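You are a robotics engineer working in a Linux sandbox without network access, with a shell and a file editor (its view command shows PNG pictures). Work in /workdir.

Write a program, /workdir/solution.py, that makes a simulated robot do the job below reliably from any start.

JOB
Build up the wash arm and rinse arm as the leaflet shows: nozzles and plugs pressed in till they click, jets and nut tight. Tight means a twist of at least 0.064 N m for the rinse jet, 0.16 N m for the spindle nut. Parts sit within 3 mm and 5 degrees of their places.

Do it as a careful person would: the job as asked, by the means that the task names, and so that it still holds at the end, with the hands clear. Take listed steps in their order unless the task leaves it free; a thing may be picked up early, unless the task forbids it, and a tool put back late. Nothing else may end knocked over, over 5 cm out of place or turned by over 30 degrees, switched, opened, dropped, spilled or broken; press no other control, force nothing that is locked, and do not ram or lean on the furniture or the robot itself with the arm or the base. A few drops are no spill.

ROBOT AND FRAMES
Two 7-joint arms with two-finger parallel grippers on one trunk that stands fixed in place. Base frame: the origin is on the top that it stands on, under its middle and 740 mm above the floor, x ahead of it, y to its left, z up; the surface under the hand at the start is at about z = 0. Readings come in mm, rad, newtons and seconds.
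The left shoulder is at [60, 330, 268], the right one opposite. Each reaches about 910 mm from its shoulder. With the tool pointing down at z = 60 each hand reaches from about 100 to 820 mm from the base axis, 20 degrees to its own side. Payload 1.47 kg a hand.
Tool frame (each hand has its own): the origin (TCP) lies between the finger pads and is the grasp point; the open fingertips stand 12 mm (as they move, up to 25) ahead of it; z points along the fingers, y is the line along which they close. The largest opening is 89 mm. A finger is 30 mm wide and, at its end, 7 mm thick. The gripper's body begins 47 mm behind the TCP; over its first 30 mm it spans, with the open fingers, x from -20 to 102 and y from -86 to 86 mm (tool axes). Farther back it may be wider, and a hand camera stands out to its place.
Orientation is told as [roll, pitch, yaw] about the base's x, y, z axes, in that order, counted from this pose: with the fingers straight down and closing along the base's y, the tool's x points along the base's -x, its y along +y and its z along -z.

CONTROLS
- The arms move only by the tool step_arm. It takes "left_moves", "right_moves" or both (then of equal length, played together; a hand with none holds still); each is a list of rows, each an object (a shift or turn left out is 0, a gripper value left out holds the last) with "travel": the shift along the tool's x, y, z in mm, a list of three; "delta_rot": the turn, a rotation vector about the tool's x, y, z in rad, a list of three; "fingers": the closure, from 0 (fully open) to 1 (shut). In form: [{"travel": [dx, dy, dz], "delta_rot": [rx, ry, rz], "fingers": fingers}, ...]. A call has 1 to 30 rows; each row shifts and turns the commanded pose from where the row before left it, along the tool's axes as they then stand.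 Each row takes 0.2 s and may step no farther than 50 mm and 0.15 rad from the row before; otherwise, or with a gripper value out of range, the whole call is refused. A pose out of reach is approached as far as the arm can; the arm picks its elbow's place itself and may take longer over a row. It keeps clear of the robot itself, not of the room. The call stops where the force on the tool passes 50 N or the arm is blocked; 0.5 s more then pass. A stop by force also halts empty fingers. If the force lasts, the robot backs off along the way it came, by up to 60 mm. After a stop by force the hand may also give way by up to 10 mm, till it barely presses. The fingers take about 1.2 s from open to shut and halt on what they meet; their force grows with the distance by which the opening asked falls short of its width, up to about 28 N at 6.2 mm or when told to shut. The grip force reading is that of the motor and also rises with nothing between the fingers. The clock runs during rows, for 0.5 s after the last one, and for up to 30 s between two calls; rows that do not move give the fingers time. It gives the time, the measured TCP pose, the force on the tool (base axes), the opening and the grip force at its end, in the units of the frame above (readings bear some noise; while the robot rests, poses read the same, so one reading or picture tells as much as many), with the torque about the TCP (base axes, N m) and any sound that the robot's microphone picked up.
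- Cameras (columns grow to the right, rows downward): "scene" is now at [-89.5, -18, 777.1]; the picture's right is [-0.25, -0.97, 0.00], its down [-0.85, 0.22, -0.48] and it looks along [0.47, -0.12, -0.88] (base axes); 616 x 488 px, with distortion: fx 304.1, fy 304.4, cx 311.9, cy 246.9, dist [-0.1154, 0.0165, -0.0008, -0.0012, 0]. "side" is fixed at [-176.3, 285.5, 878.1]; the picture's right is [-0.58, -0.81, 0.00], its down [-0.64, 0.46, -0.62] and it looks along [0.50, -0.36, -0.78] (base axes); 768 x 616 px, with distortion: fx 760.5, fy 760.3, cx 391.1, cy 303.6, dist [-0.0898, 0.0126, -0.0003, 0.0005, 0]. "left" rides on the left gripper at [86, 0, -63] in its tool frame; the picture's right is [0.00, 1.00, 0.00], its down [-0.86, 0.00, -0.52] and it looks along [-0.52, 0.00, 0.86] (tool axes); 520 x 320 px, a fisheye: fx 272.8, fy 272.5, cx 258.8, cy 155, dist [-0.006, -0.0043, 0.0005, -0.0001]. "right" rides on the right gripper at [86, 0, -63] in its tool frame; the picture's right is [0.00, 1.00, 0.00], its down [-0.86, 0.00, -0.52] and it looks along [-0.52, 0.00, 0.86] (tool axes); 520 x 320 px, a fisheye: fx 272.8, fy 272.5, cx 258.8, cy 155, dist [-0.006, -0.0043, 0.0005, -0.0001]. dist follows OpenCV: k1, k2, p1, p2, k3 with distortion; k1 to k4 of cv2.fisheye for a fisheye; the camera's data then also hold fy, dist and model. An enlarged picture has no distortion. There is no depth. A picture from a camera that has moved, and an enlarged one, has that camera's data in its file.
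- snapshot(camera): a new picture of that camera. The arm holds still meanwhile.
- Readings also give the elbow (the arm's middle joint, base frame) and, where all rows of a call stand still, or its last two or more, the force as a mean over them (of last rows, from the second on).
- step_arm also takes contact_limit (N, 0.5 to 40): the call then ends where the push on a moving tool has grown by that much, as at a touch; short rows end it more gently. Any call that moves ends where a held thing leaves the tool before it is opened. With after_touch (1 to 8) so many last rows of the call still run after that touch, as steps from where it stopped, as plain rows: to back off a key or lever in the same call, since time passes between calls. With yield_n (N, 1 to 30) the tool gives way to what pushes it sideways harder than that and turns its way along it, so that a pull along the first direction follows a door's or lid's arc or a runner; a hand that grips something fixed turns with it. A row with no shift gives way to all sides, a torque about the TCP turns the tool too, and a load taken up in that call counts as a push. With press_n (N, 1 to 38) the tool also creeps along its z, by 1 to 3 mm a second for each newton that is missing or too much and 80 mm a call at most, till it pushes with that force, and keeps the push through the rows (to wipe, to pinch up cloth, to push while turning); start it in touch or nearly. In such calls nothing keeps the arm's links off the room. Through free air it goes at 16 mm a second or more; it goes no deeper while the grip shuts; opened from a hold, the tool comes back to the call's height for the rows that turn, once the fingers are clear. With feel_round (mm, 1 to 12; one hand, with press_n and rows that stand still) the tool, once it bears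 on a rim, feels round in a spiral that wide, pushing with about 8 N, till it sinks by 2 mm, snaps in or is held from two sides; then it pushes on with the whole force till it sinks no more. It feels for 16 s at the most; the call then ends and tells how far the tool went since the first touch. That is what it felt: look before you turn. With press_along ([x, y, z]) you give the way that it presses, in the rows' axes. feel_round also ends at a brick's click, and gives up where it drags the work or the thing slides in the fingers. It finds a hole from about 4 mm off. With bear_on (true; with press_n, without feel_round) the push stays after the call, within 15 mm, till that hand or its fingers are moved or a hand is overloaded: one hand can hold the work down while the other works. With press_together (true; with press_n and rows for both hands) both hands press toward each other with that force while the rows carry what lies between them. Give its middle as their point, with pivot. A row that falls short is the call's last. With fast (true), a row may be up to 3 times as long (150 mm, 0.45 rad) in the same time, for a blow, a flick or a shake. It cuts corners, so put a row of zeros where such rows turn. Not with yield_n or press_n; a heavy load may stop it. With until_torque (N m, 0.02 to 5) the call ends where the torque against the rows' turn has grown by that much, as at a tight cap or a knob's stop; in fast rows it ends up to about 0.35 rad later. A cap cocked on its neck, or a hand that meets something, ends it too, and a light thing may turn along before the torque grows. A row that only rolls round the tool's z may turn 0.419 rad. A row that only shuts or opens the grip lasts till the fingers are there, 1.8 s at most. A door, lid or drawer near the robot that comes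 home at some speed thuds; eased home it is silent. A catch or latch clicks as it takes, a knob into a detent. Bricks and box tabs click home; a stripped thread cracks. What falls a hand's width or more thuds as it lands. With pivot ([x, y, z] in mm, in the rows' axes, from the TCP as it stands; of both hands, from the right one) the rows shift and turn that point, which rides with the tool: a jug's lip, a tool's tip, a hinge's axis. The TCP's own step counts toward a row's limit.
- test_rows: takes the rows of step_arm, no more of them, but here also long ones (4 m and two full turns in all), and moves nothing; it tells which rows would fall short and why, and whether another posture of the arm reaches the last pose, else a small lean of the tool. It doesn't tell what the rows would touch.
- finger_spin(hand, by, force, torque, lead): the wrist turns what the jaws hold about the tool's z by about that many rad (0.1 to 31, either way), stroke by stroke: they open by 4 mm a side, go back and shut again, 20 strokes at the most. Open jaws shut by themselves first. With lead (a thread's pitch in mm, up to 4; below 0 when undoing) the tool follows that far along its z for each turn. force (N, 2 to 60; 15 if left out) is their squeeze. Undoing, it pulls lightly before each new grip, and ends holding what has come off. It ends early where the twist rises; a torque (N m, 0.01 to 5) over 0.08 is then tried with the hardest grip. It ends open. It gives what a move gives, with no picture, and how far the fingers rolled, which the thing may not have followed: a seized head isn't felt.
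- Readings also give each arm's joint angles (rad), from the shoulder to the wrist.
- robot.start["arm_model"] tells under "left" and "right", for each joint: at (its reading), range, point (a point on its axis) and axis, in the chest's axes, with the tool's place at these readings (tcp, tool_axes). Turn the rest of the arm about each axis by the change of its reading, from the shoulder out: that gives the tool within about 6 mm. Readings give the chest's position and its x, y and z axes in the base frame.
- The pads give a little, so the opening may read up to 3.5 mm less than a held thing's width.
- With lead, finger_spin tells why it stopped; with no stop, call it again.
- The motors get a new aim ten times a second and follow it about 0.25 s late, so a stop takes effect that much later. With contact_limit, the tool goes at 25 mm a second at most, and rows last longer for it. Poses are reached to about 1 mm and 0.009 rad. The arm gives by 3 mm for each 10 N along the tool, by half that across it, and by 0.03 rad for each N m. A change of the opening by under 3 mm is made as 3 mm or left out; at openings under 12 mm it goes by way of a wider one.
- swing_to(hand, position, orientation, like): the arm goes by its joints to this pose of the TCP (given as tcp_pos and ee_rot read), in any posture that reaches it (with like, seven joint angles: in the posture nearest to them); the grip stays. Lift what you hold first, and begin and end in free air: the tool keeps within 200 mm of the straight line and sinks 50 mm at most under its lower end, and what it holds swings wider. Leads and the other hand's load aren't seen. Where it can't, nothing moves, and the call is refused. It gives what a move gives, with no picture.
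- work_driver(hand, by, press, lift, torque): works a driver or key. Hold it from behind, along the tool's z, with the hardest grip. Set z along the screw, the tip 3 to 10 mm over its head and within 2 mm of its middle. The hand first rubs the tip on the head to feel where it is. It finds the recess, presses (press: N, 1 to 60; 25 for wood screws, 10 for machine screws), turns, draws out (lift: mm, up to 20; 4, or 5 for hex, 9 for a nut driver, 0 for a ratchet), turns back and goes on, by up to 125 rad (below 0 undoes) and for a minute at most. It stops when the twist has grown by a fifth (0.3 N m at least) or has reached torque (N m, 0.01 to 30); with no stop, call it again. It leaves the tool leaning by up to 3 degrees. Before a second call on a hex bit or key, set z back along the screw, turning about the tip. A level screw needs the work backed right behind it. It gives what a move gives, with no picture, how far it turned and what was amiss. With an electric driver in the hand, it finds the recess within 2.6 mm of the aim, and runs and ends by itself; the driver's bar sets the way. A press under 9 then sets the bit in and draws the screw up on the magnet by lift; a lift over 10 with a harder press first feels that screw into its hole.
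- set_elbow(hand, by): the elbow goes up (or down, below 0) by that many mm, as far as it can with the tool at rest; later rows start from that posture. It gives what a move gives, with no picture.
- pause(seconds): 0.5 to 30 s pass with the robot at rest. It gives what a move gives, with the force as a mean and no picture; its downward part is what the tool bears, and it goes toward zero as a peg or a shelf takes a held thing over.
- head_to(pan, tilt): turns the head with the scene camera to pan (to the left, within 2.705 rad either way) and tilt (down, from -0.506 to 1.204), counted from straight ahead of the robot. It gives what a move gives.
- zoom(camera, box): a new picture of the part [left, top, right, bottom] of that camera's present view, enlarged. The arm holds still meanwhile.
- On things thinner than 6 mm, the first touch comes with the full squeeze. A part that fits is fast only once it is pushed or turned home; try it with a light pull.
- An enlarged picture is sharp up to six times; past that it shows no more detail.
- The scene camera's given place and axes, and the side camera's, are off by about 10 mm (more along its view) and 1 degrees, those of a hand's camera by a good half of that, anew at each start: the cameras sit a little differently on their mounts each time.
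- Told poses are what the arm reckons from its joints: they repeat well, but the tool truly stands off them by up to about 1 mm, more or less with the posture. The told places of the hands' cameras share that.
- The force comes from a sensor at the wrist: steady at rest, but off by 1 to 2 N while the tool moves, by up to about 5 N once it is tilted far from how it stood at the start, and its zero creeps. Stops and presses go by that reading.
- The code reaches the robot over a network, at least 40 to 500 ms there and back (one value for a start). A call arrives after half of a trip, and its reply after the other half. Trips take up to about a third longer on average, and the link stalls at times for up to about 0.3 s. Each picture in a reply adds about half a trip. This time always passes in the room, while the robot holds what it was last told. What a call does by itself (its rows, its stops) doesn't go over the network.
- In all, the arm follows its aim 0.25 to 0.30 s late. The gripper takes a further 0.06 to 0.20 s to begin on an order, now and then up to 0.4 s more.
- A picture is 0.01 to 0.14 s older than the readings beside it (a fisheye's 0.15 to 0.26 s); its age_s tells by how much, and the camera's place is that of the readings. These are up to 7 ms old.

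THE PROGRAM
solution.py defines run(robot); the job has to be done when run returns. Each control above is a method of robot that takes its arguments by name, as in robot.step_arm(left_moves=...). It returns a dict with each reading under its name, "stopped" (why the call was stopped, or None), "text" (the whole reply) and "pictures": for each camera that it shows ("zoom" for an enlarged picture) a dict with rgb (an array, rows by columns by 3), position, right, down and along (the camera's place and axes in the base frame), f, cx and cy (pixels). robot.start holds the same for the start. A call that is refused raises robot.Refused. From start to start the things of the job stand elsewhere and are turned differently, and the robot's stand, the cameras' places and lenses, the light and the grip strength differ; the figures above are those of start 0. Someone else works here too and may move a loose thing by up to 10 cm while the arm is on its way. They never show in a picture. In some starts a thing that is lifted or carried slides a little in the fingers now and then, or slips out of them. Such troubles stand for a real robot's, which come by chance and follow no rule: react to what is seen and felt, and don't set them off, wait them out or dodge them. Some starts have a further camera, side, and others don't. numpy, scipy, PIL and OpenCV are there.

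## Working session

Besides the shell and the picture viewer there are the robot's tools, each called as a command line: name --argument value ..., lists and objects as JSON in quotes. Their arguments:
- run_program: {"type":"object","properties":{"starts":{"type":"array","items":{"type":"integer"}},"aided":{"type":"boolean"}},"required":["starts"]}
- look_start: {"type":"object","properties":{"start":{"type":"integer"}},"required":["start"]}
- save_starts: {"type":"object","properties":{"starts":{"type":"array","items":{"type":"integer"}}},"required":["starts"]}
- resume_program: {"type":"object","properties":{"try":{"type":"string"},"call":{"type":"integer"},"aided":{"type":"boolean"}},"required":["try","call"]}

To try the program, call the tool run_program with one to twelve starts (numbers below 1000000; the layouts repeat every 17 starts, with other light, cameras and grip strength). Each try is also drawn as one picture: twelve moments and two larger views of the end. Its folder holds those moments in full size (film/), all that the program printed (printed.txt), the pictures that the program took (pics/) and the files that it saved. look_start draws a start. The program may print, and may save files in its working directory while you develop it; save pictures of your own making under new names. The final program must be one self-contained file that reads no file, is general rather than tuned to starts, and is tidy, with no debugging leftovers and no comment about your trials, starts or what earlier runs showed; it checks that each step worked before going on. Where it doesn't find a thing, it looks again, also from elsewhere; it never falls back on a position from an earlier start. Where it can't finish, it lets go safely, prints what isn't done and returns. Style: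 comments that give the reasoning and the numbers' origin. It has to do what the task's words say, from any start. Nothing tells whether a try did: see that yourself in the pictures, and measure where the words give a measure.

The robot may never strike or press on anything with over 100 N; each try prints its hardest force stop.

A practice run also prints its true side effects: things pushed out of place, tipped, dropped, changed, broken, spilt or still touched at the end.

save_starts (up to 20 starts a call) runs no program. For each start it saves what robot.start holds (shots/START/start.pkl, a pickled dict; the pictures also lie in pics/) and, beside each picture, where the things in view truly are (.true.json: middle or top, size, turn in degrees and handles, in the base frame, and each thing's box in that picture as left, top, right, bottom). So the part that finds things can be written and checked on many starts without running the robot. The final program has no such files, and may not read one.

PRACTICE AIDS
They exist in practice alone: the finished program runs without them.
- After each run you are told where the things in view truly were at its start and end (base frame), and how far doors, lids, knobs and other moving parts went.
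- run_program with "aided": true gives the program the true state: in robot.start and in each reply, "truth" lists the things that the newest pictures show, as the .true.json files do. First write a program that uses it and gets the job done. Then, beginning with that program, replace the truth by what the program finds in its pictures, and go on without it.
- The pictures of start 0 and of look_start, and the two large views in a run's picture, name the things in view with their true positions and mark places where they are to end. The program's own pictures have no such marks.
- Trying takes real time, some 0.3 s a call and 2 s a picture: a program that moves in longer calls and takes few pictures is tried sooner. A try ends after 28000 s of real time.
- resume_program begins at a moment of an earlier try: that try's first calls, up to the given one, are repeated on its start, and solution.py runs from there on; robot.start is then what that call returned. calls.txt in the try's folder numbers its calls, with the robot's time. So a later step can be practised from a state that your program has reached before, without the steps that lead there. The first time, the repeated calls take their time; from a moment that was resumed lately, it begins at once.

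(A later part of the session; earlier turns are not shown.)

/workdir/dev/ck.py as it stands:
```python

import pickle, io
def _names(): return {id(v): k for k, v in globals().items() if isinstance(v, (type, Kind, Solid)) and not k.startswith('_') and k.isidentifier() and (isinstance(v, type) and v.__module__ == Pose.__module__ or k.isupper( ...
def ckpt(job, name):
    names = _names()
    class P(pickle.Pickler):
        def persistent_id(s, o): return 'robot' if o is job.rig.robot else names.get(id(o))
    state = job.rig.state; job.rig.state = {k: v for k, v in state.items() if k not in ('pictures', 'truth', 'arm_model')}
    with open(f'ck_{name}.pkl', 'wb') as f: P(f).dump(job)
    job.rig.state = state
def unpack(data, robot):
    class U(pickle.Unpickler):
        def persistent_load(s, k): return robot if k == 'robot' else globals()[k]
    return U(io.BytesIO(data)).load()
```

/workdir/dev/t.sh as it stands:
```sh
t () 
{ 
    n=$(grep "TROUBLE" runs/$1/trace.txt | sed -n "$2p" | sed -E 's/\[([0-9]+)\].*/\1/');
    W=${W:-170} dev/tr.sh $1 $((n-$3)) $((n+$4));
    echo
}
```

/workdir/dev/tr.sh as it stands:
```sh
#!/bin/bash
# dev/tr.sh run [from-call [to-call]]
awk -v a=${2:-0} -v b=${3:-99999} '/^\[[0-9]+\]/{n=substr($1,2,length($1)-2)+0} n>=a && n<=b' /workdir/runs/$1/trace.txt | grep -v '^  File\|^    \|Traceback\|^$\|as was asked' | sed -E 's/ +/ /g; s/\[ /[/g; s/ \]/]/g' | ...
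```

```bash
cd /workdir && . dev/t.sh; echo ---51; W=200 t 033_start51 4 150 0 | grep -v sweep | tail -n 14; W=200 t 033_start51 5 45 0 | tail -n 6;  W=200 t 033_start51 6 45 30 | tail -n 9; echo ---52; W=200 t 033_start52 2 25 60 | head -n 9;  W=200 t 033_start52 3 25 40
```

```text
---51
[858] bear 10 [369.8 -199. 110.6] [0.13 0.59 9.8] 0.1 [0.14 -0.62 5.36]
[859] bear 13.8 [369.5 -198.9 110.2] [-0.1 -0.11 13.28] 0.1 [-0.29 1.76 7.79]
[860] bear 17.3 [369.7 -199.1 109.2] [-0.01 1.16 16.11] 0.4 [-0.16 -0.14 8.19]
[861] bear 20.1 [369.6 -199. 108.7] [0.14 0.43 20.02] 0.0 [-0.14 1.14 11.88]
[862] bear 24.0 [369.7 -199.1 108.5] [1.03 -0.11 21.64] 0.1 [0.27 -0.7 11.98]
[863] >> heard: snap
[863] bear 25.6 [368.8 -198.9 104.8] [3.46 2.67 18.57] -0.3 [0.93 0.2 12.95]
[864] bear 0 [369.7 -198.1 106.3] [0.29 -1.09 1.05] -1.9 [0.55 -2.55 1.98]
[870] ===== wash nozzle at -140 mm t 1345 real 2164 cpu 61 None
[880] refit manifold[368.9 -100.1 0.] t0 a0 s0.84 by [-0.67 0.54 0.] [-0.01 0. -0.01] 0.79 pic -1
[880] swing wash[368.6 -99.9 69.] t0 a90 s0.88 0.9614513863537868 0.8968589512497566
[880] survey manifold[368.6 -99.9 0.] t0 a0 s0.84 [rinse[175.6 -151.3 10.2] t1 a92 s0.74?, spacer[232.2 -115.7 16.] t0 a0 s0.93?, top[292.6 -522.9 4.] t0 a-0 s0.93?, nut[492.8 -347.1 26.7] t0 a15 s0.8
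[980] TROUBLE wash nozzle at -140 mm Trouble('no wash nozzle is to be had') None

[1007] refit wash[368.4 -99.8 69.] t0 a91 s0.88 by [-0.92 1.85 -0.] [-0.01 -0. -0.14] 0.88 pic 172
[1009] touched False False 0.03 [0.05 -0.23 0.03]
[1011] grip 35.2 35.7 27.4 [0.44 0.22 0.24]
[1011] swivel 34.51299067256763
[1011] TROUBLE wash nozzle at -140 mm NoWay('the left arm has no room for a straight move') None

[1057] swing wash[366.9 -97.7 69.] t0 a91 s0.88 -0.5182172791794377 0.901162648008832
[1057] survey manifold[368.4 -99.7 0.] t0 a0 s0.84? [rinse[175.6 -151.3 10.1] t1 a92 s0.75?, top[292.6 -523. 4.] t0 a-0 s0.92?, spacer[232.2 -115.8 16.] t0 a0 s0.92?, nut[492.8 -347.1 26.7] t0 a15 s0.
[1063] refit manifold[368.4 -99.7 0.] t0 a0 s0.84 by [0.65 -0.27 0.] [0.05 -0.01 0.05] 0.85 pic 190
[1069] on seat? [2.72 2.7 2.28] nozzle[372.2 -235.2 84.] t3 a81 s0.17? 0.0 pic 192
[1070] blocker of nozzle[388. 73.6 30.4] t90 a-72 s0.00? : None
[1070] take left wash[367.3 -97.9 69.] t0 a91 s0.88 lean 20.0 (20, 0, 35.7) spot [-157.27 0. 79.92] 55.7 1.88
[1073] refit wash[367.3 -97.9 69.] t0 a91 s0.88 by [0.21 0.12 -0.] [-0.02 -0. 0.17] 0.81 pic 194
[1075] touched False False 0.33 [0.27 0.28 0.33]

---52
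[748] inspect [170.36 373.72 18.4] [nozzle[171.4 373.9 18.3] t90 a-64 s0.94]
[752] take right nozzle[171.4 373.9 18.3] t90 a-64 s0.94 lean 56.0 (34, 0, 20.8) spot [-6. -0. 21.] 32.8 3.36
[757] refit nozzle[171.4 373.9 18.3] t90 a-64 s0.94 by [-0.18 0.2 0.] [-0.04 -0.02 -0.18] 0.99 pic 109
[763] TROUBLE wash nozzle at -100 mm Trouble('the right arm falls short of the wash nozzle') None
[773] refit manifold[319.5 50.1 0.] t0 a1 s0.82? by [-0.79 -0.27 0.] [0. -0. 0.05] 0.82 pic -1
[773] swing wash[319.1 50. 69.] t0 a91 s0.84 -0.45403722868155694 0.8849171343262446
[773] survey manifold[319.1 50. 0.] t0 a1 s0.82? [rinse[128.4 13. 14.] t2 a82 s0.86?, spacer[404.5 -115.4 16.] t0 a-5 s0.97, top[368.8 -207.7 12.] t0 a0 s0.87?, jet[289.8 -306.6 11.] t180 a-180 s0.85?
[779] refit manifold[319.1 50. 0.] t0 a1 s0.82 by [0.26 -0.24 -0.] [-0.05 -0.15 -0.26] 0.78 pic 116
[787] on seat? [3.52 0.65 7.09] nozzle[323.6 -49.4 88.9] t5 a87 s0.15? 0.0 pic 118
[1210] lower 44.3 -> 32.4 False [0.5 -0.14 32.16] [-0.01 0.38 -0.05]
[1212] centre [1.1 -1.71]
[1214] centre [1.1 -2.31]
[1217] centre [0.3 -4.49]
[1219] lower 32.0 -> 4.5 True [-1.6 0.36 13.26] [-0.01 -0.32 -0.35]
[1220] bear 4 [310.1 50.1 150.7] [-0.36 -2.2 1.32]
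[1221] bear 5.3 [309.8 50.1 149.3] [-0.24 -2.63 2.78]
[1222] bear 6.8 [309.6 50.1 148.9] [0.95 0.13 5.84]
[1223] bear 9.8 [309.9 50.1 146.3] [0.6 -4.68 2.52]
[1224] bear 0 [309.8 50. 146.3] [-0.83 2.65 1.18]
[1225] bear 0 [309.8 50. 146.7] [-0.18 0.12 -0.89]
[1226] lower 8.2 -> 4.5 True [-1.7 0.26 8.56] [-0.51 0.48 0.25]
[1227] bear 4.2 [309.8 49.6 146.3] [0.34 0.12 5.05]
[1228] bear 9.0 [309.7 49.8 143.2] [0.64 -3.57 2.1]
[1229] bear 0 [309.8 49.7 143.2] [0.14 -1.16 -1.29]
[1229] lower 4.7 -> 4.5 False [-1.9 0.26 4.66] [0.14 -1.16 -1.29]
[1230] lower 4.7 -> -5 True [-1.9 0.16 4.66] [-0.81 0.78 0.75]
[1235] refit rinse[318.6 49.6 116.] t0 a1 s0.63 by [0.57 1.24 -1.27] [7.33 -0.18 -7.31] 0.74 pic 162
[1235] TROUBLE rinse arm Trouble("the rinse arm isn't right down") None
[1245] refit manifold[318.6 49.6 0.] t0 a1 s0.82? by [-0.23 0.2 0.] [0. 0. 0.18] 0.79 pic -1
[1245] swing rinse[318.5 49.7 116.] t0 a1 s0.63 -7.676391830431667 0.8960240803597614
[1245] swing wash[318.5 49.7 69.] t0 a91 s0.84 -0.15738496840473223 0.8644211617072087
[1245] survey manifold[318.5 49.7 0.] t0 a1 s0.82? [top[368.7 -207.7 12.] t0 a0 s0.87?, jet[289.7 -306.7 11.] t180 a180 s0.84?, jet[180.6 -206. 22.] t0 a-141 s0.82, jet[217.1 -333.2 11.] t180 a180 s0.
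[1251] refit manifold[318.5 49.7 0.] t0 a1 s0.82 by [0.86 0.24 -0.] [-0.02 0.02 0.45] 0.76 pic 169
[1257] on seat? [-0.39 0.23 -0.95] rinse[318.6 50.1 115.1] t2 a-7 s0.73? True pic 171
[1264] refit manifold[318.9 49.9 -0.] t0 a1 s0.82 by [-0.42 -0.01 0.] [0. 0. 0.02] 0.85 pic -1
[1264] swing rinse[318.3 50.1 115.1] t2 a-7 s0.73 -0.27952205958133175 0.8685811614915984
[1264] swing wash[318.7 49.9 69.] t0 a91 s0.84 -0.39678281647879166 0.8656339263700069
[1264] survey manifold[318.7 49.9 -0.] t0 a1 s0.82 [jet[180.6 -206. 22.] t0 a-141 s0.82, top[368.7 -207.7 12.] t0 a0 s0.87?, jet[289.8 -306.6 11.] t180 a-180 s0.84?, nut[471.4 -211.1 26.8] t0 a14 s0.8
[1264] ===== rinse jet at +70 mm t 2092 real 3686 cpu 81 None
[1264] take right jet[180.6 -206. 22.] t0 a-141 s0.82 lean 0.0 (0, 0, 21) spot [0. 0. 22.5] 33 2.98
[1271] refit jet[180.6 -206. 22.] t0 a-141 s0.82 by [-0.91 0.63 -0.] [-0.01 0.01 0.02] 0.83 pic 179
[1273] touched False False 0.0 [0.13 -0.35 0.]
[1275] grip 20.5 21 27.5 [0.79 1.42 0.62]
```

```bash
cd /workdir && . dev/t.sh; echo ---57; W=200 t 033_start57 2 20 0 | tail -n 5;  W=200 t 033_start57 3 42 0 ; W=200 t 033_start57 4 70 60 | cut -c1-200; echo ---60; grep -n -B12 -A6 "STOP" runs/033_start60/trace.txt | grep -B12 -A6 -i "force\|50" | cut -c1-200 | head -50
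```

```text
---57
[1159] inspect [180. -286.32 11.] [jet[179.6 -285.6 14.2] t0 a-0 s0.78]
[1165] take left jet[179.6 -285.6 14.2] t0 a-0 s0.78 lean 0.0 (0, 0, 21) spot [0. 0. 22.5] 33 2.61
[1169] refit jet[179.6 -285.6 14.2] t0 a-0 s0.78 by [0.61 -0.8 -0.] [-0.01 -0. -0.09] 0.83 pic 154
[1172] TROUBLE rinse jet at +70 mm Trouble('the left arm falls short of the rinse jet') None

[1258] inspect [309.21 -415.24 11.] [jet[308.6 -413.3 14.] t0 a-0 s0.80]
[1258] take right jet[308.6 -413.3 14.] t0 a-0 s0.80 lean 0.0 (0, 0, 21) spot [0. 0. 22.5] 33 2.19
[1262] refit jet[308.6 -413.3 14.] t0 a-0 s0.80 by [-0.54 -0.25 -0.] [-0.01 0.01 -0.43] 0.83 pic 170
[1265] touched False False 0.19 [0.11 -0.08 0.19]
[1267] grip 20.9 21 27.9 [-0.56 0.47 1.11]
[1269] take left rinse[368.7 -49.5 116.] t0 a0 s0.79 lean 0.0 (0, 0, 19.4) spot [-135. 0. 18.5] 39.4 1.41
[1273] refit rinse[368.7 -49.5 116.] t0 a0 s0.79 by [1.61 0.29 -0.] [-0. 0.02 -0.51] 0.85 pic 171
[1276] touched False False -0.46 [0.52 0.19 -0.66]
[1278] grip 19.2 19.4 27.8 [-0.21 -0.15 0.29]
[1278] swivel 0.5140925857281675
[1283] in hand [-0.52 -0.1 -0.01] [-0. 0.21 0.] 0.93 w 20.9 pic 172
[1283] refit rinse[368.7 -49.5 116.] t0 a0 s0.79 by [1.22 -0.39 -0.] [0. -0. -0.29] 0.81 pic 172
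[1285] lower 39.9 -> 12.6 False [-0.49 0.15 12.] [-0.03 0.06 0.11]
[1286] lower 12.0 -> 0 True [-0.29 0.55 3.8] [-0.03 -0.04 0.71]
[1287] bear 4.7 [299.3 -49.6 154.9] [0.75 0.64 3.55] 0.0 [0.96 -0.68 1.79]
[1288] bear 5 [299.2 -49.5 154.9] [0.43 0.67 5.23] -0.2 [0. 0.6 2.9]
[1289] bear 5 [299.2 -49.6 154.9] [-1.13 0.87 4.25] -0.1 [0.37 -0.05 1.31]
[1290] rolled 13 [299.3 -49.5 154.2] [-0.87 0.52 4.87] [0.29 -0.28 0.56 2.51 0.19 0.88 1.25]
[1291] bear 0 [299.7 -49. 154.8] [1.05 -0.31 -1.07] 0.0 [-0.86 -0.53 0.05]
[1292] pull [1.84 0.15 -3.54] True
[1294] STOP finger_spin the force on the tool passed its limit at 50 N (the readings are from after the stop); the commanded pose is n
[1294] spin 5.236 3 [0.61 1.05 2.3] of 18.598228509251577 8.486
[1294] TROUBLE rinse jet at -70 mm Trouble("the rinse jet didn't come tight") None

[1289] bear 5 [299.2 -49.6 154.9] [-1.13 0.87 4.25] -0.1 [0.37 -0.05 1.31]
[1290] rolled 13 [299.3 -49.5 154.2] [-0.87 0.52 4.87] [0.29 -0.28 0.56 2.51 0.19 0.88 1.25]
[1291] bear 0 [299.7 -49. 154.8] [1.05 -0.31 -1.07] 0.0 [-0.86 -0.53 0.05]
[1292] pull [1.84 0.15 -3.54] True
[1294] STOP finger_spin the force on the tool passed its limit at 50 N (the readings are from after the stop); the commanded pose is n
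[1294] spin 5.236 3 [0.61 1.05 2.3] of 18.598228509251577 8.486
[1294] TROUBLE rinse jet at -70 mm Trouble("the rinse jet didn't come tight") None
[1295] bear 0 [300.6 -48.4 154.9] [1.1 0.55 0.48] 0.8 [0.18 0.4 -0.1]
[1296] pull [2.27 1.12 -4.5] True
[1311] refit manifold[368.7 -49.5 0.] t0 a0 s0.80? by [-0.34 -0.03 0.] [-0. 0. -0.18] 0.82 pic -1
[1311] swing rinse[368.5 -49.5 116.] t0 a0 s0.79 -0.6938051102048864 0.7905582423543482
[1311] swing wash[368.5 -49.5 69.] t0 a90 s0.84 0.17173863325387367 0.8681889483033659
[1311] survey manifold[368.5 -49.5 0.] t0 a0 s0.80? [top[257.3 -348.6 12.] t0 a-0 s0.82?, nut[500.7 -332.1 26.7] t0 a1 s0.82?, jet[213. -354.4 19.] t180 a-180 s0.81?, jet[414.7 -440.8 10.9] t138 a-47 
[1318] refit manifold[368.5 -49.5 0.] t0 a0 s0.80 by [1.14 -0.01 -0.] [0. 0.02 0.35] 0.69 pic 179
[1324] on seat? [-0.08 0.35 2.05] jet[299. -48.6 130.8] t0 a5 s0.82? 1.0 pic 181
[1331] refit manifold[369.1 -49.5 -0.] t0 a0 s0.80 by [-0.73 0. 0.] [-0. 0. -0.12] 0.83 pic -1
[1331] swing rinse[368.7 -49.5 116.] t0 a-0 s0.79 -0.2052469087615113 0.7547673019968908
[1331] swing wash[368.7 -49.5 69.] t0 a90 s0.84 -0.28557781771457746 0.8738944364550516
[1331] survey manifold[368.7 -49.5 -0.] t0 a0 s0.80 [nut[500.7 -332. 26.7] t0 a2 s0.82?, top[257.3 -348.7 12.] t0 a-0 s0.82?, jet[212.8 -354.5 19.] t180 a-180 s0.81?, jet[414.1 -440.3 10.4] t90 a126 s
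[1331] take left rinse[368.7 -49.5 116.] t0 a-0 s0.79 lean 0.0 (0, 0, 19.4) spot [-135. 0. 18.5] 39.4 1.4
[1334] refit rinse[368.7 -49.5 116.] t0 a-0 s0.79 by [1.03 -0.15 -0.] [0. 0.01 -0.3] 0.85 pic 189
[1338] touched False False 0.16 [0.25 -0.47 0.16]
[1340] grip 19.2 19.4 28.1 [-0.21 -0.36 0.2]
[1340] swivel 0.998059176425519
[1341] take right jet[298.6 -49.4 130.7] t0 a6 s0.82 lean 0.0 (0, 0, 21) spot [0. 0. 22.5] 33 1.52
[1345] refit jet[298.6 -49.4 130.7] t0 a6 s0.82 by [0.27 -0.29 0.] [-0.01 0.01 -0.41] 0.81 pic 190
[1347] touched False False 0.45 [0.29 -0.03 0.45]
[1349] grip 20.9 21 28.4 [-0.24 0.21 0.94]
[1349] lower 2.6 -> 12.6 False [0.41 -0. 2.6] [0.02 -0.11 0.07]
[1350] lower 2.6 -> 0 True [0.41 0.1 2.5] [-0.04 -0.22 0.43]
[1351] bear 4.4 [299.2 -49.7 153.7] [1.16 0.65 3.09] 0.0 [-0.25 0.47 2.55]
[1352] bear 5 [299.2 -49.8 153.6] [0.36 -0.09 5.13] 0.1 [0.04 -0.7 2.88]
[1353] bear 5 [299.3 -49.7 153.7] [-1.68 -0.1 6.] 0.0 [0.41 -0.31 2.75]
[1354] rolled 6 [299.3 -49.7 153.2] [-0.14 0.05 5.55] [0.52 -0.24 0.34 2.51 0.1 0.87 2.77]
[1355] bear 0 [299.3 -49.6 153.4] [0.03 1.15 0.41] 0.1 [0.1 0.73 1.83]
[1356] pull [-0.94 2.48 -5.28] True
[1358] STOP finger_spin the twist at the wrist rose to the torque asked for
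[1358] spin 8.552 5 [1.41 0.2 -1.6] of 18.598228509251577 10.052
[1359] TROUBLE rinse jet at -70 mm Trouble('the rinse jet came tight too early') None
[1373] refit manifold[368.7 -49.5 -0.] t0 a0 s0.80? by [-0.39 -0.26 0.] [-0. 0. -0.13] 0.84 pic -1
[1373] swing rinse[368.5 -49.6 116.] t0 a0 s0.79 -0.19034297155995933 0.7840941668146071
[1373] swing wash[368.5 -49.6 69.] t0 a90 s0.84 -0.06502567282287612 0.8705890863092207
[1373] survey manifold[368.5 -49.6 -0.] t0 a0 s0.80? [nut[500.7 -332.1 26.7] t0 a1 s0.83?, top[257.5 -348.8 12.] t0 a-0 s0.82?, jet[213.1 -354.6 19.] t180 a-180 s0.80?, jet[414.1 -440.3 10.4] t90 a126
[1380] refit manifold[368.5 -49.6 -0.] t0 a0 s0.80 by [0.35 -0.2 0.] [-0.02 0.01 0.13] 0.79 pic 197
[1386] on seat? [0.86 -0.16 3.05] jet[299.5 -50.1 131.8] t0 a3 s0.79? 1.0 pic 199
[1394] refit manifold[368.7 -49.7 0.] t0 a0 s0.80 by [-0.35 -0.06 0.] [-0. 0. -0.16] 0.83 pic -1
[1394] swing rinse[368.5 -49.7 116.] t0 a0 s0.79 -0.1787163837615303 0.7818137656341336
[1394] swing wash[368.5 -49.7 69.] t0 a90 s0.84 0.06088036972664763 0.867890292395495
[1394] survey manifold[368.5 -49.7 0.] t0 a0 s0.80 [top[257.3 -348.6 12.] t0 a-0 s0.82?, nut[500.7 -332.1 26.7] t0 a2 s0.81?, jet[213.1 -354.4 19.] t180 a-180 s0.80?, jet[414.6 -440.7 10.9] t138 a-46 
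[1394] take left rinse[368.5 -49.7 116.] t0 a0 s0.79 lean 0.0 (0, 0, 19.4) spot [-135. 0. 18.5] 39.4 1.92
[1397] refit rinse[368.5 -49.7 116.] t0 a0 s0.79 by [1.35 -0.19 -0.] [0. 0.01 -0.26] 0.83 pic 207
[1401] touched False False -0.46 [0.44 -0.52 0.54]
[1403] grip 19.2 19.4 28.1 [-0.13 -0.02 0.3]
[1403] swivel 0.25901181259036565
[1403] take right jet[299.4 -50.1 131.8] t0 a3 s0.79 lean 0.0 (0, 0, 21) spot [0. 0. 22.5] 33 1.59
[1407] refit jet[299.4 -50.1 131.8] t0 a3 s0.79 by [-0.17 -0.25 -0.] [0.02 -0.05 0.18] 0.86 pic 208
[1410] touched False False 0.35 [0.15 0.03 0.35]
[1412] grip 20.9 21 28.1 [-1.75 0.73 0.85]
[1412] lower 3.4 -> 12.6 False [0.11 0.14 3.4] [-1.05 0.36 -0.02]
[1413] lower 3.4 -> 0 True [0.11 0.24 3.4] [-0.3 -0.27 0.23]
[1414] bear 4.2 [299.3 -50.2 154.6] [0.17 0.64 4.18] -0.1 [-0.89 0.51 1.96]
[1415] bear 5 [299.2 -50.3 154.5] [-0.45 0.11 5.] 0.1 [1.64 -0.1 2.55]
[1416] bear 5 [299.2 -50.3 154.6] [-0.46 0.14 5.15] -0.1 [0.61 -0.04 2.63]
[1417] rolled 13 [299.6 -49.7 153.5] [1.83 1.37 2.88] [0.18 -0.29 0.66 2.5 0.23 0.89 2.78]
[1418] bear 0 [299.5 -49.7 153.5] [0.54 0.5 0.44] -0.2 [0.12 0.19 0.42]
[1419] pull [2.79 2.25 -5.64] True

---60
496-[1229]   lower 13.0 -> 0 True [0.4  0.18 6.  ] [0.33 0.1  0.63]
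497-[1230]    bear 4.6 [439.8  -1.2 157.3] [1.38 1.38 3.43] 0.1 [-0.59  0.57  1.95]
498-[1231]    bear 5 [439.8  -1.2 157.3] [-0.32  0.52  5.49] 0.0 [0.94 0.02 3.81]
499-[1232]    bear 5 [439.9  -1.3 157.2] [-0.01 -0.54  5.53] 0.3 [-0.41 -0.67  3.19]
500-[1233]    bear 0 [439.8  -1.3 157.6] [ 0.05  0.14 -0.7 ] 0.0 [-0.58 -0.35  2.04]
501-[1234]   feel_round ['the right tool went since the first touch: [-0.4, -0.6, -0.7]']
502-[1235]    bear 5 [440.   -1.  156.4] [0.5  0.01 5.9 ] 0.5 [-1.23  0.55  4.32]
503-[1235]    after [0.5  0.28 5.2 ] [0.5  0.01 5.9 ]
504-[1236]    rolled 13 [438.2  -0.7 155.9] [-2.48  0.53  6.28] [ 0.45  0.19  0.29  2.03 -0.07  0.93  0.84]
505-[1237]    bear 0 [438.2  -0.6 156.2] [-0.88 -0.06  1.04] 0.1 [-0.42  0.55  3.44]
506-[1238]    bear 0 [438.   0. 156.] [-1.25 -2.02  0.75] 0.0 [ 1.88 -0.63  2.3 ]
507-[1239]    pull [-0.27 -0.73 -4.85] True
508:[1241]    STOP finger_spin the twist at the wrist rose to the torque asked for
509-[1241]    spin 15.411 9 [-1.    0.18  2.5 ] of 18.598228509251577 18.661
510-[1247] ===== rinse jet at -70 mm t 2442 real 4467 cpu 67 None
511-[1257] inspect [ 257.26 -273.89   18.85] [jet[ 257.  -274.2   19.5] t139 a-179 s0.87]
512-[1257] take right jet[ 257.  -274.2   19.5] t139 a-179 s0.87 lean 11.0 (-60, -90, 21) spot [-8.5  0.  17. ] 33 2.04
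513-[1261]   refit jet[ 257.  -274.2   19.5] t139 a-179 s0.87 by [ 0.24 -0.38 -0.  ] [ 0.   -0.06  0.36] 0.92 pic 160
514-[1265]   touched False False 0.29 [-0.24 -0.14  0.19]
--
--
530-[1315]    REFUSED swing_to swing_to was refused: it found no way there; nothing moved
531-[1323]   in hand [-0.41 -0.23 -0.39] [-0.01  0.66  0.  ] 0.88 w 20.4 pic 166
532-[1323]   refit rinse[369.7  -0.5 116. ] t0 a-0 s0.79 by [-1.09 -0.21 -0.  ] [0.   0.   0.31] 0.74 pic 166
533-[1327]   lower 39.6 -> 12.6 False [-0.53  0.28 12.7 ] [-0.13 -0.05 -0.15]
534-[1328]   lower 12.7 -> 0 True [ 0.37 -0.12  4.1 ] [ 0.17 -0.15 -0.95]
535-[1329]    bear 4 [298.7  -1.1 154.8] [1.83 0.74 3.32] 0.2 [-0.93  0.34  0.71]
536-[1330]    bear 5 [298.8  -1.1 154.3] [1.31 0.26 5.25] 0.2 [1.71 0.08 2.22]
537-[1331]    bear 5 [298.8  -1.1 154.4] [-0.59  0.09  6.17] 0.0 [ 0.81 -0.33  2.58]
538-[1332]    rolled 13 [298.5  -0.5 154.1] [-1.58  1.05  4.5 ] [ 0.69 -0.11  0.25  2.38  0.04  0.87  1.77]
539-[1333]    bear 0 [298.8  -0.5 154.3] [-1.83  1.07 -0.66] -0.5 [ 0.57 -0.57  0.3 ]
540-[1334]    pull [-1.23  0.42 -3.28] True
541:[1336]    STOP finger_spin the twist at the wrist rose to the torque asked for
542-[1336]    spin 15.272 8 [ 0.27  0.48 -0.2 ] of 18.598228509251577 18.522
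543-[1342] ===== rinse jet at +135 mm t 2696 real 5095 cpu 74 None
544-[1350] inspect [ 387.04 -383.14   11.  ] [jet[ 384.8 -381.1   14.2] t0 a0 s0.86]
545-[1350] take right jet[ 384.8 -381.1   14.2] t0 a0 s0.86 lean 0.0 (0, 0, 21) spot [ 0.   0.  22.5] 33 1.62
546-[1354]   refit jet[ 384.8 -381.1   14.2] t0 a0 s0.86 by [ 0.36  0.24 -0.  ] [-0.02  0.03  0.42] 0.87 pic 169
547-[1357]   touched False False 0.33 [ 0.19 -0.22  0.33]
--
555-[1374]   refit rinse[369.7  -0.5 116. ] t0 a-0 s0.79 by [-0.84  0.33 -0.  ] [-0.    0.   -0.06] 0.77 pic 171
556-[1376]   lower 40.1 -> 12.6 False [-0.47  0.28 12.4 ] [ 0.04 -0.17  0.07]
557-[1377]   lower 12.4 -> 0 True [-0.07 -0.22  3.2 ] [-0.46 -0.07  1.27]
558-[1378]    bear 5 [503.7  -0.8 154.3] [0.68 0.62 4.69] 0.8 [-1.54  1.38  4.64]
559-[1379]    bear 5 [503.7  -0.7 154.5] [-0.86  0.24  5.23] 0.5 [-0.29  0.75  7.21]
560-[1380]    bear 5 [503.7  -0.5 154.7] [-0.35 -0.69  5.16] 0.4 [-0.33 -0.6   6.85]
561-[1381]    rolled 13 [503.8  -0.7 154.3] [ 0.54 -0.15  3.66] [ 0.43  0.35  0.23  1.81 -0.09  0.99  0.9 ]
562-[1382]    bear 0 [503.7  -0.7 154.5] [0.29 0.31 0.99] 0.1 [-0.48  0.09  5.22]
563-[1383]    bear 0 [503.5  -0.3 154.9] [-0.26 -0.75 -0.86] -0.1 [-0.02 -0.69  3.09]
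564-[1384]    bear 0 [503.6  -0.9 155.2] [-0.38  0.66 -0.07] -0.2 [0.03 0.69 4.21]
```

```bash
cd /workdir && wc -l src/*.py && cat dev/build.sh && cat dev/r_full.py && ls runs | tail -20
```

```text
   185 src/10_geometry.py
   147 src/20_arm.py
    19 src/30_bench.py
   190 src/35_parts.py
   341 src/40_motion.py
   332 src/50_vision.py
   168 src/60_looking.py
   234 src/65_scene.py
   296 src/70_grasps.py
   325 src/75_handling.py
   317 src/80_job.py
     4 src/90_main.py
  2558 total
#!/bin/bash
# usage: dev/build.sh runfile   (src + tracing + runfile; #DEV prints go to trace.txt)
cd /workdir && cat src/*.py | sed -E '/#DEV/s/\bprint\(/say(/' > solution.py && cat dev/trace.py dev/ck.py "$1" >> solution.py && python3 -c "import ast;ast.parse(open('solution.py').read())"
def run(robot):
    job = Job(robot)
    try:
        job.run()
    except Exception as e:
        say(traceback.format_exc()); print('FAIL', repr(e)); ckpt(job, 'fail')
    say('END t', job.rig.state['time_s'], 'real', round(time.time() - T0), 'cpu', round(time.process_time()))
    save_log()
032_start46
032_start48
032_start49
032_start50
033_start51
033_start52
033_start53
033_start54
033_start56
033_start57
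033_start59
033_start60
033_start61
033_start62
033_start64
033_start65
034_start53
035_start2
036_start2
037_start2
```

```bash
cd /workdir && cat src/80_job.py
```

```text
# ---------------------------------------------------------------- the job

HOLD_AT = {WASH_ARM: 178, RINSE_ARM: 102}       # the wash arm is held at its end, the rinse arm between its jets


class Seat:
    """Where a part belongs: on the manifold's axis with its lower end at `height`, or in the arm's hole at `reach`."""

    def __init__(self, scene, kind, height, bar=None, reach=0.0):
        self.scene, self.kind, self.height, self.bar, self.reach = scene, kind, height, bar, reach
        self.pad_gap = 3.0 if bar else 1.5                  # a part that is pressed in may slide a little in the pads
        self.hold_at = -np.sign(reach) * (135 if abs(reach) == 70 else HOLD_AT.get(bar, 0))     # keeps the hands apart
        self.fastens = bool(bar) or kind is NUT             # a ring or an arm need only lie there
        self.part, self.done = None, False                  # a part may lie on it without being home

    @property
    def base(self):
        return next(part for part in self.scene.built if part.kind is self.bar) if self.bar else self.scene.manifold

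    def pose(self):
        if self.bar:
            return self.base.pose * Pose([self.reach, 0, self.kind.middle + self.height])
        return Pose(level(self.base.pose.p) + UP * (self.height + self.kind.middle), self.scene.home(self.kind))

    def goals(self):
        return [self.pose() * Pose([0, 0, 0], about_z(a)) for a in np.radians(range(0, 360, 180 if self.kind in ARMS else 30))]

    def hands(self, nearer_first):
        """Each hand fills the wash arm's holes on its own side, while the other holds the other end."""
        return [HANDS[self.reach < 0]] if self.bar is WASH_ARM else nearer_first

    def takes(self, held):
        """Whether a part is so far into its hole that it may be fast there, or so far down the spindle that it can be left."""
        offset = held.pose.p - self.pose().p
        return norm(level(offset)) < 8 and offset[2] < (10 if self.fastens else 25)

    def put(self, part, pose):
        """Notes that a part now lies on it."""
        self.clear()
        self.part, part.pose, part.close = part, pose, True
        self.base.carried.append(part)
        self.scene.built.append(part)
        self.scene.update_work()

    def clear(self):
        if self.part:
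            self.base.carried.remove(self.part)
            self.scene.built.remove(self.part)
        self.part = None

    def look(self):
        """Finds out whether a part lies on it, or has stopped short of it: in the hole, or on a step of the spindle."""
        self.clear()
        pose = self.pose()
        steps = (0, 4, 8) if self.bar else {0, 8, 20 * (self.kind is BUSH), max(SHOULDER_TOP - self.height, 0)}
        pictures = self.scene.views(pose.p + max(steps) / 2 * UP, min(self.kind.radius, 80) + 20 + max(steps) / 2, 200, self.base)
        views, firmness = [(picture, picture.hidden) for picture in pictures], stiffness([3, 3, 3], [0.1, 0.1, 0.3])
        found = max((Part(self.kind, *fit_widely(views, self.kind.features, pose + step * UP, firmness, (5, 3, 2, 1.2, 0.8)))
                     for step in steps), key=lambda part: part.share)
        print('  on seat?', found.pose.p - pose.p, found, self.kind in ARMS or max(coloured(*view, found) for view in views), 'pic', pictures[0].index)  #DEV
        if found.share > 0.55 and (self.kind in ARMS or max(coloured(*view, found) for view in views) > 0.3):
            self.put(found, found.pose)
            # The wash arm's bore is wide, as the bush goes into it; so it still has to be centred.
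            self.done = not self.fastens and self.kind is not WASH_ARM and found.pose.p[2] - pose.p[2] < 1.5 and found.tilt() < 4
        return bool(self.part)

    def __str__(self):
        return self.kind.name + (f" at {self.reach:+.0f} mm" if self.bar else "")


class Job:
    def __init__(self, robot):
        self.rig = Rig(robot)
        self.eyes = Eyes(self.rig)
        self.scene = scene = Scene(self.rig, self.eyes)
        self.planner = Planner(self.rig, scene)
        self.hands = Hands(self.rig, self.eyes, scene, self.planner)
        # The leaflet's order. Heights on the spindle add up the parts' own; in the arms they count from the hub's middle.
        # The inner jets come first, so that the hand that holds the arm is never near the one that turns.
        self.seats = ([Seat(scene, kind, height) for kind, height in ((SEAL, 39), (THRUST, 48), (WASH_ARM, 56), (BUSH, 60))]
                      + [Seat(scene, NOZZLE, -3, WASH_ARM, reach) for reach in (60, 100, 140, -60, -100, -140)]
                      + [Seat(scene, PLUG, -3, WASH_ARM, reach) for reach in (-180, 180)]
                      + [Seat(scene, SPACER, 91), Seat(scene, RINSE_ARM, 107)]
                      + [Seat(scene, JET, -1.3, RINSE_ARM, reach) for reach in (70, -70, 135, -135)]
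                      + [Seat(scene, TOP_WASHER, 125), Seat(scene, NUT, 134.3)])

    def set_up(self):
        self.eyes.find_bench()
        for hand in HANDS:
            self.rig.park(hand)
        self.eyes.calibrate()
        self.scene.fixtures = [solid.moved(self.eyes.bench) for solid in (*RACKS.values(), *RESTS, MAT, TABLE)]
        self.scene.survey()

    def candidates(self, kind, seat):
        """The loose parts of a kind, the handiest first."""
        def cost(part):
            room = min([norm(part.pose.p - other.pose.p) for other in self.scene.loose if other is not part] + [60])
            return (part.tilt() > 30) - 0.5 * part.close - room / 60 - 2 * min(part.share, 0.6) + norm(part.pose.p - seat.pose().p) / 600

        return sorted((part for part in self.scene.loose if part.kind is kind), key=cost)

    def blocker(self, part, plan):
        """The first thing to move so that `plan`, told which parts to disregard, finds a way."""
        skin = np.concatenate([solid.skin(8) for solid in part.solids()])
        others = [other for other in self.scene.loose if other is not part and not apart(skin, other.solids(), 110)]
        others.sort(key=lambda other: min(solid.distance(skin).min() for solid in other.solids()))
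        return next((others[count] for count in range(min(len(others), 4)) if plan(others[:count + 1])), None)

    def improve(self, part, wish, useful=lambda part: True, depth=2):
        """One step toward having a part upright at a free and useful spot. Gives whether there was one to take."""
        if not part.close:
            try:
                self.scene.measure(part)
                return True
            except NoWay:
                pass
        elif plan := self.planner.better_place(part, wish, useful):
            self.hands.relocate(*plan)
            return True
        other = depth and self.blocker(part, lambda without: self.planner.better_place(part, wish, useful, without))
        print('blocker of', part, ':', other)  #DEV
        return bool(other) and self.improve(other, other.pose.p, depth=depth - 1)

    def turn_bar(self, bar, axes):
        """Turns a fitted arm about the spindle by one of its ends, the one nearer to the robot first."""
        for side in sorted((1, -1), key=lambda side: side * (bar.pose.x[0] + axes[0, 0])):
            reach = side * HOLD_AT[bar.kind]
            for hand in self.scene.hands_for(bar.pose([reach, 0, 0])):
                if next(self.planner.on_bar(hand, bar, reach), None):
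                    self.rig.park(OTHER[hand])
                    self.hands.steady(hand, bar, reach, axes)
                    self.hands.let_go(hand)
                    return True
        return False

    def uncover(self, part):
        """Turns a fitted arm away from a part that has come to lie under it or close beside it."""
        for bar in self.scene.bars():
            along, across, _ = bar.pose.local(part.pose.p)
            if abs(across) < 60 and abs(along) < bar.kind.radius + 60:
                return self.turn_bar(bar, about_z(-0.6 * np.sign(along * across)) @ bar.pose.R)
        return False

    def fetch(self, seat):
        """A grasp with which a part can go on the seat. Parts are sought, measured, stood up and moved as that needs."""
        ways, search = self.planner.ways_to(seat), self.scene.search(seat.kind)
        for _ in range(20):
            candidates = self.candidates(seat.kind, seat)
            for part in candidates:
                def useful(moved):
                    return self.planner.can_take(moved, ways, seat.hands(self.scene.hands_for(moved.pose.p)), part)

                if part.close and (grasp := self.planner.to_seat(part, seat)):
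                    return grasp
                if self.improve(part, (part.pose.p + seat.pose().p) / 2, useful):
                    break
            else:
                if self.planner.failed:
                    self.planner.failed.clear()
                elif not any(self.uncover(part) for part in candidates) and not next(search, False):
                    break
        raise Trouble(f"no {seat.kind.name} is to be had")

    def clear_under(self, zone):
        """Moves the parts that an arm would hang over."""
        stuck = []
        for _ in range(30):
            under = [part for part in self.scene.loose if part.kind in SMALL_KINDS and part not in stuck
                     and (np.abs(self.scene.manifold.pose.local(part.pose.p)[:2]) < zone - 4).all()]
            if not under:
                return
            if not self.improve(under[0], under[0].pose.p):
                stuck.append(under[0])

    def bring(self, seat):
        """Brings a part over its seat. Gives the grasp and the part's goal."""
        rig, scene, hands = self.rig, self.scene, self.hands
        if seat.kind in ARMS:
            self.clear_under(WASH_ZONE if seat.kind is WASH_ARM else RINSE_ZONE)
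        grasp = self.fetch(seat)
        hands.pick(grasp)
        if seat.bar:
            try:        # the part waits low where it is, unless the hand is then in the other's way
                hands.steady(OTHER[grasp.hand], seat.base, seat.hold_at, scene.home(seat.bar))
            except NoWay:
                if hands.grip[OTHER[grasp.hand]]:
                    raise
                rig.park(grasp.hand)
                hands.steady(OTHER[grasp.hand], seat.base, seat.hold_at, scene.home(seat.bar))
        goals = self.planner.placings(grasp, seat.goals(), alone=False)
        if not goals:
            raise NoWay(f"the {grasp.hand} hand doesn't reach the seat")
        # The seat is measured again by the hand that will fit the part, as the two arms' reckonings differ.
        # A spray arm would hide the manifold from straight above.
        goal, base = goals[0], seat.base
        aside = 45 * goal.y * np.sign(goal.y @ (SHOULDER[grasp.hand] - goal.p)) * (seat.kind in ARMS)
        picture = hands.carry(grasp, goal, aside)
        pose, share = scene.refit([picture], base, upright(1.5, 0.01), held=[hands.held(grasp)])
        if share > 0.45:    # the manifold is known by touch, and little of it shows here, so this finding counts half
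            goal = pose * base.pose.inverse() * goal if seat.bar else goal + (pose.p - base.pose.p) / 2
        elif 0 < share < 0.3 and not seat.bar:
            raise Trouble("the manifold isn't where it was")
        return grasp, goal

    def take_in_place(self, seat):
        """Takes hold of a part that lies on its seat without being home. Gives the grasp and the part's goal."""
        grasp = self.planner.to_seat(seat.part, seat)
        if not grasp:
            raise NoWay(f"neither hand can take the {seat.kind.name} where it is")
        if seat.bar:
            self.rig.park(grasp.hand)
            self.hands.steady(OTHER[grasp.hand], seat.base, seat.hold_at, self.scene.home(seat.bar))
        else:
            self.rig.park(OTHER[grasp.hand])
        self.hands.take(grasp)
        pose, home = seat.part.pose, seat.pose()
        place = [*pose.p[:2], home.p[2]] if seat.fastens else home.p
        return grasp, home if seat.kind in ARMS else Pose(place, shortest_turn(pose.z, UP) @ pose.R)

    def mount(self, seat):
        hands, kind = self.hands, seat.kind
        grasp, goal = self.take_in_place(seat) if seat.part else self.bring(seat)
        if seat.bar is WASH_ARM:
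            hands.press_in(grasp, goal)
        elif kind is JET:       # both are turned to about twice the twist that counts as tight
            hands.screw_in(grasp, goal, 7.6, 3.7, 0.14)
        elif kind is NUT:
            hands.screw_in(grasp, goal, 12.1, 7.5, 0.3)
        else:
            hands.thread(grasp, goal)
        seat.put(grasp.part, seat.pose() if kind in ARMS else Pose(seat.pose().p, goal.R))
        seat.done = seat.fastens        # the click or the twist has told
        hands.let_go(grasp.hand)
        if seat.bar:
            hands.let_go(OTHER[grasp.hand])
        elif not seat.done:
            lies = hands.confirm(grasp.hand, seat.part, stiffness([1, 1, 1], 0.03), least=0.35)
            if lies.p[2] - seat.pose().p[2] > 3 or angle_between(lies.z, UP) > np.radians(5):
                raise Trouble(f"the {kind.name} isn't right down")
            seat.done = True

    def line_up(self):
        """Turning the nut may take the arms along, so at the end they are brought back into line."""
        for _ in range(3):
            self.scene.survey()
            off = [bar for bar in self.scene.bars() if angle_between(bar.pose.x, self.scene.home(bar.kind)[:, 0]) > np.radians(2.5)]
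            if not off:
                return
            for bar in off[::-1]:
                self.turn_bar(bar, self.scene.home(bar.kind))
        raise Trouble("the arms don't stay in line")

    def free_hands(self, seat, dropped):
        """Lets go of what is fitted or stuck, and puts a carried part down."""
        rig, scene, hands = self.rig, self.scene, self.hands
        carried = None
        for hand in sorted(HANDS, key=lambda h: bool(hands.grip[h] and hands.grip[h].part in scene.bars())):
            grasp = hands.grip[hand]
            if not grasp:
                hands.back_out(hand)
            elif (dropped or grasp.part in scene.loose + scene.built or abs(rig.opening(hand) - grasp.width) > 7
                  or seat and seat.takes(hands.held(grasp)) and (not seat.fastens or hands.is_fast(hand))):
                hands.let_go(hand)
            else:
                carried = grasp
                rig.rise(hand)
        if carried:
            rig.park(OTHER[carried.hand])
            hands.put_down(carried, self.planner.put_aside(carried, carried.part.pose.p, bool) or carried.part.pose)

    def recover(self, seat, trouble):
        """Frees the hands and finds out how things stand."""
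        if seat:
            self.scene.manifold.close = False       # it stands loose, and may have been dragged
        for _ in range(4):
            try:
                self.free_hands(seat, isinstance(trouble, Dropped))
                if self.scene.fixtures:
                    self.scene.survey()
                if seat and not seat.done and seat.look():
                    self.scene.survey()     # the head took it for a loose part
                return
            except Trouble as another:
                print('  in recovery:', repr(another))  #DEV
                trouble = another

    def persist(self, step, seat=None, attempts=12):
        """Does a step, and after trouble tries it again. Gives whether it worked."""
        failed, count = self.planner.failed, len(self.planner.failed)
        for attempt in range(attempts):
            if len(failed) == count:        # no grasp was to blame this time, so all get another chance
                failed.clear()
            count, self.planner.whim = len(failed), 1.5 * (attempt > 1)
            try:
                step(seat) if seat else step()
                return True
            except Trouble as trouble:
                print(f"{seat or step.__name__}: {trouble}")
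                print('TROUBLE', seat, repr(trouble), ckpt(self, f't{CALLS[0]}'))  #DEV
                self.recover(seat, trouble)
                if seat and seat.done:
                    return True
        return False

    def run(self):
        if self.persist(self.set_up, attempts=3):
            for seat in self.seats:
                print('=====', seat, 't', round(self.rig.state['time_s']), 'real', round(time.time() - T0), 'cpu', round(time.process_time()), ckpt(self, CALLS[0]))  #DEV
                if not self.persist(self.mount, seat):
                    break
        left = [str(seat) for seat in self.seats if not seat.done]
        if not left and not self.persist(self.line_up, attempts=3):
            left = ["lining up the arms"]
        print("Not done: " + ", ".join(left) if left else "The wash arm and the rinse arm are built up.")
```

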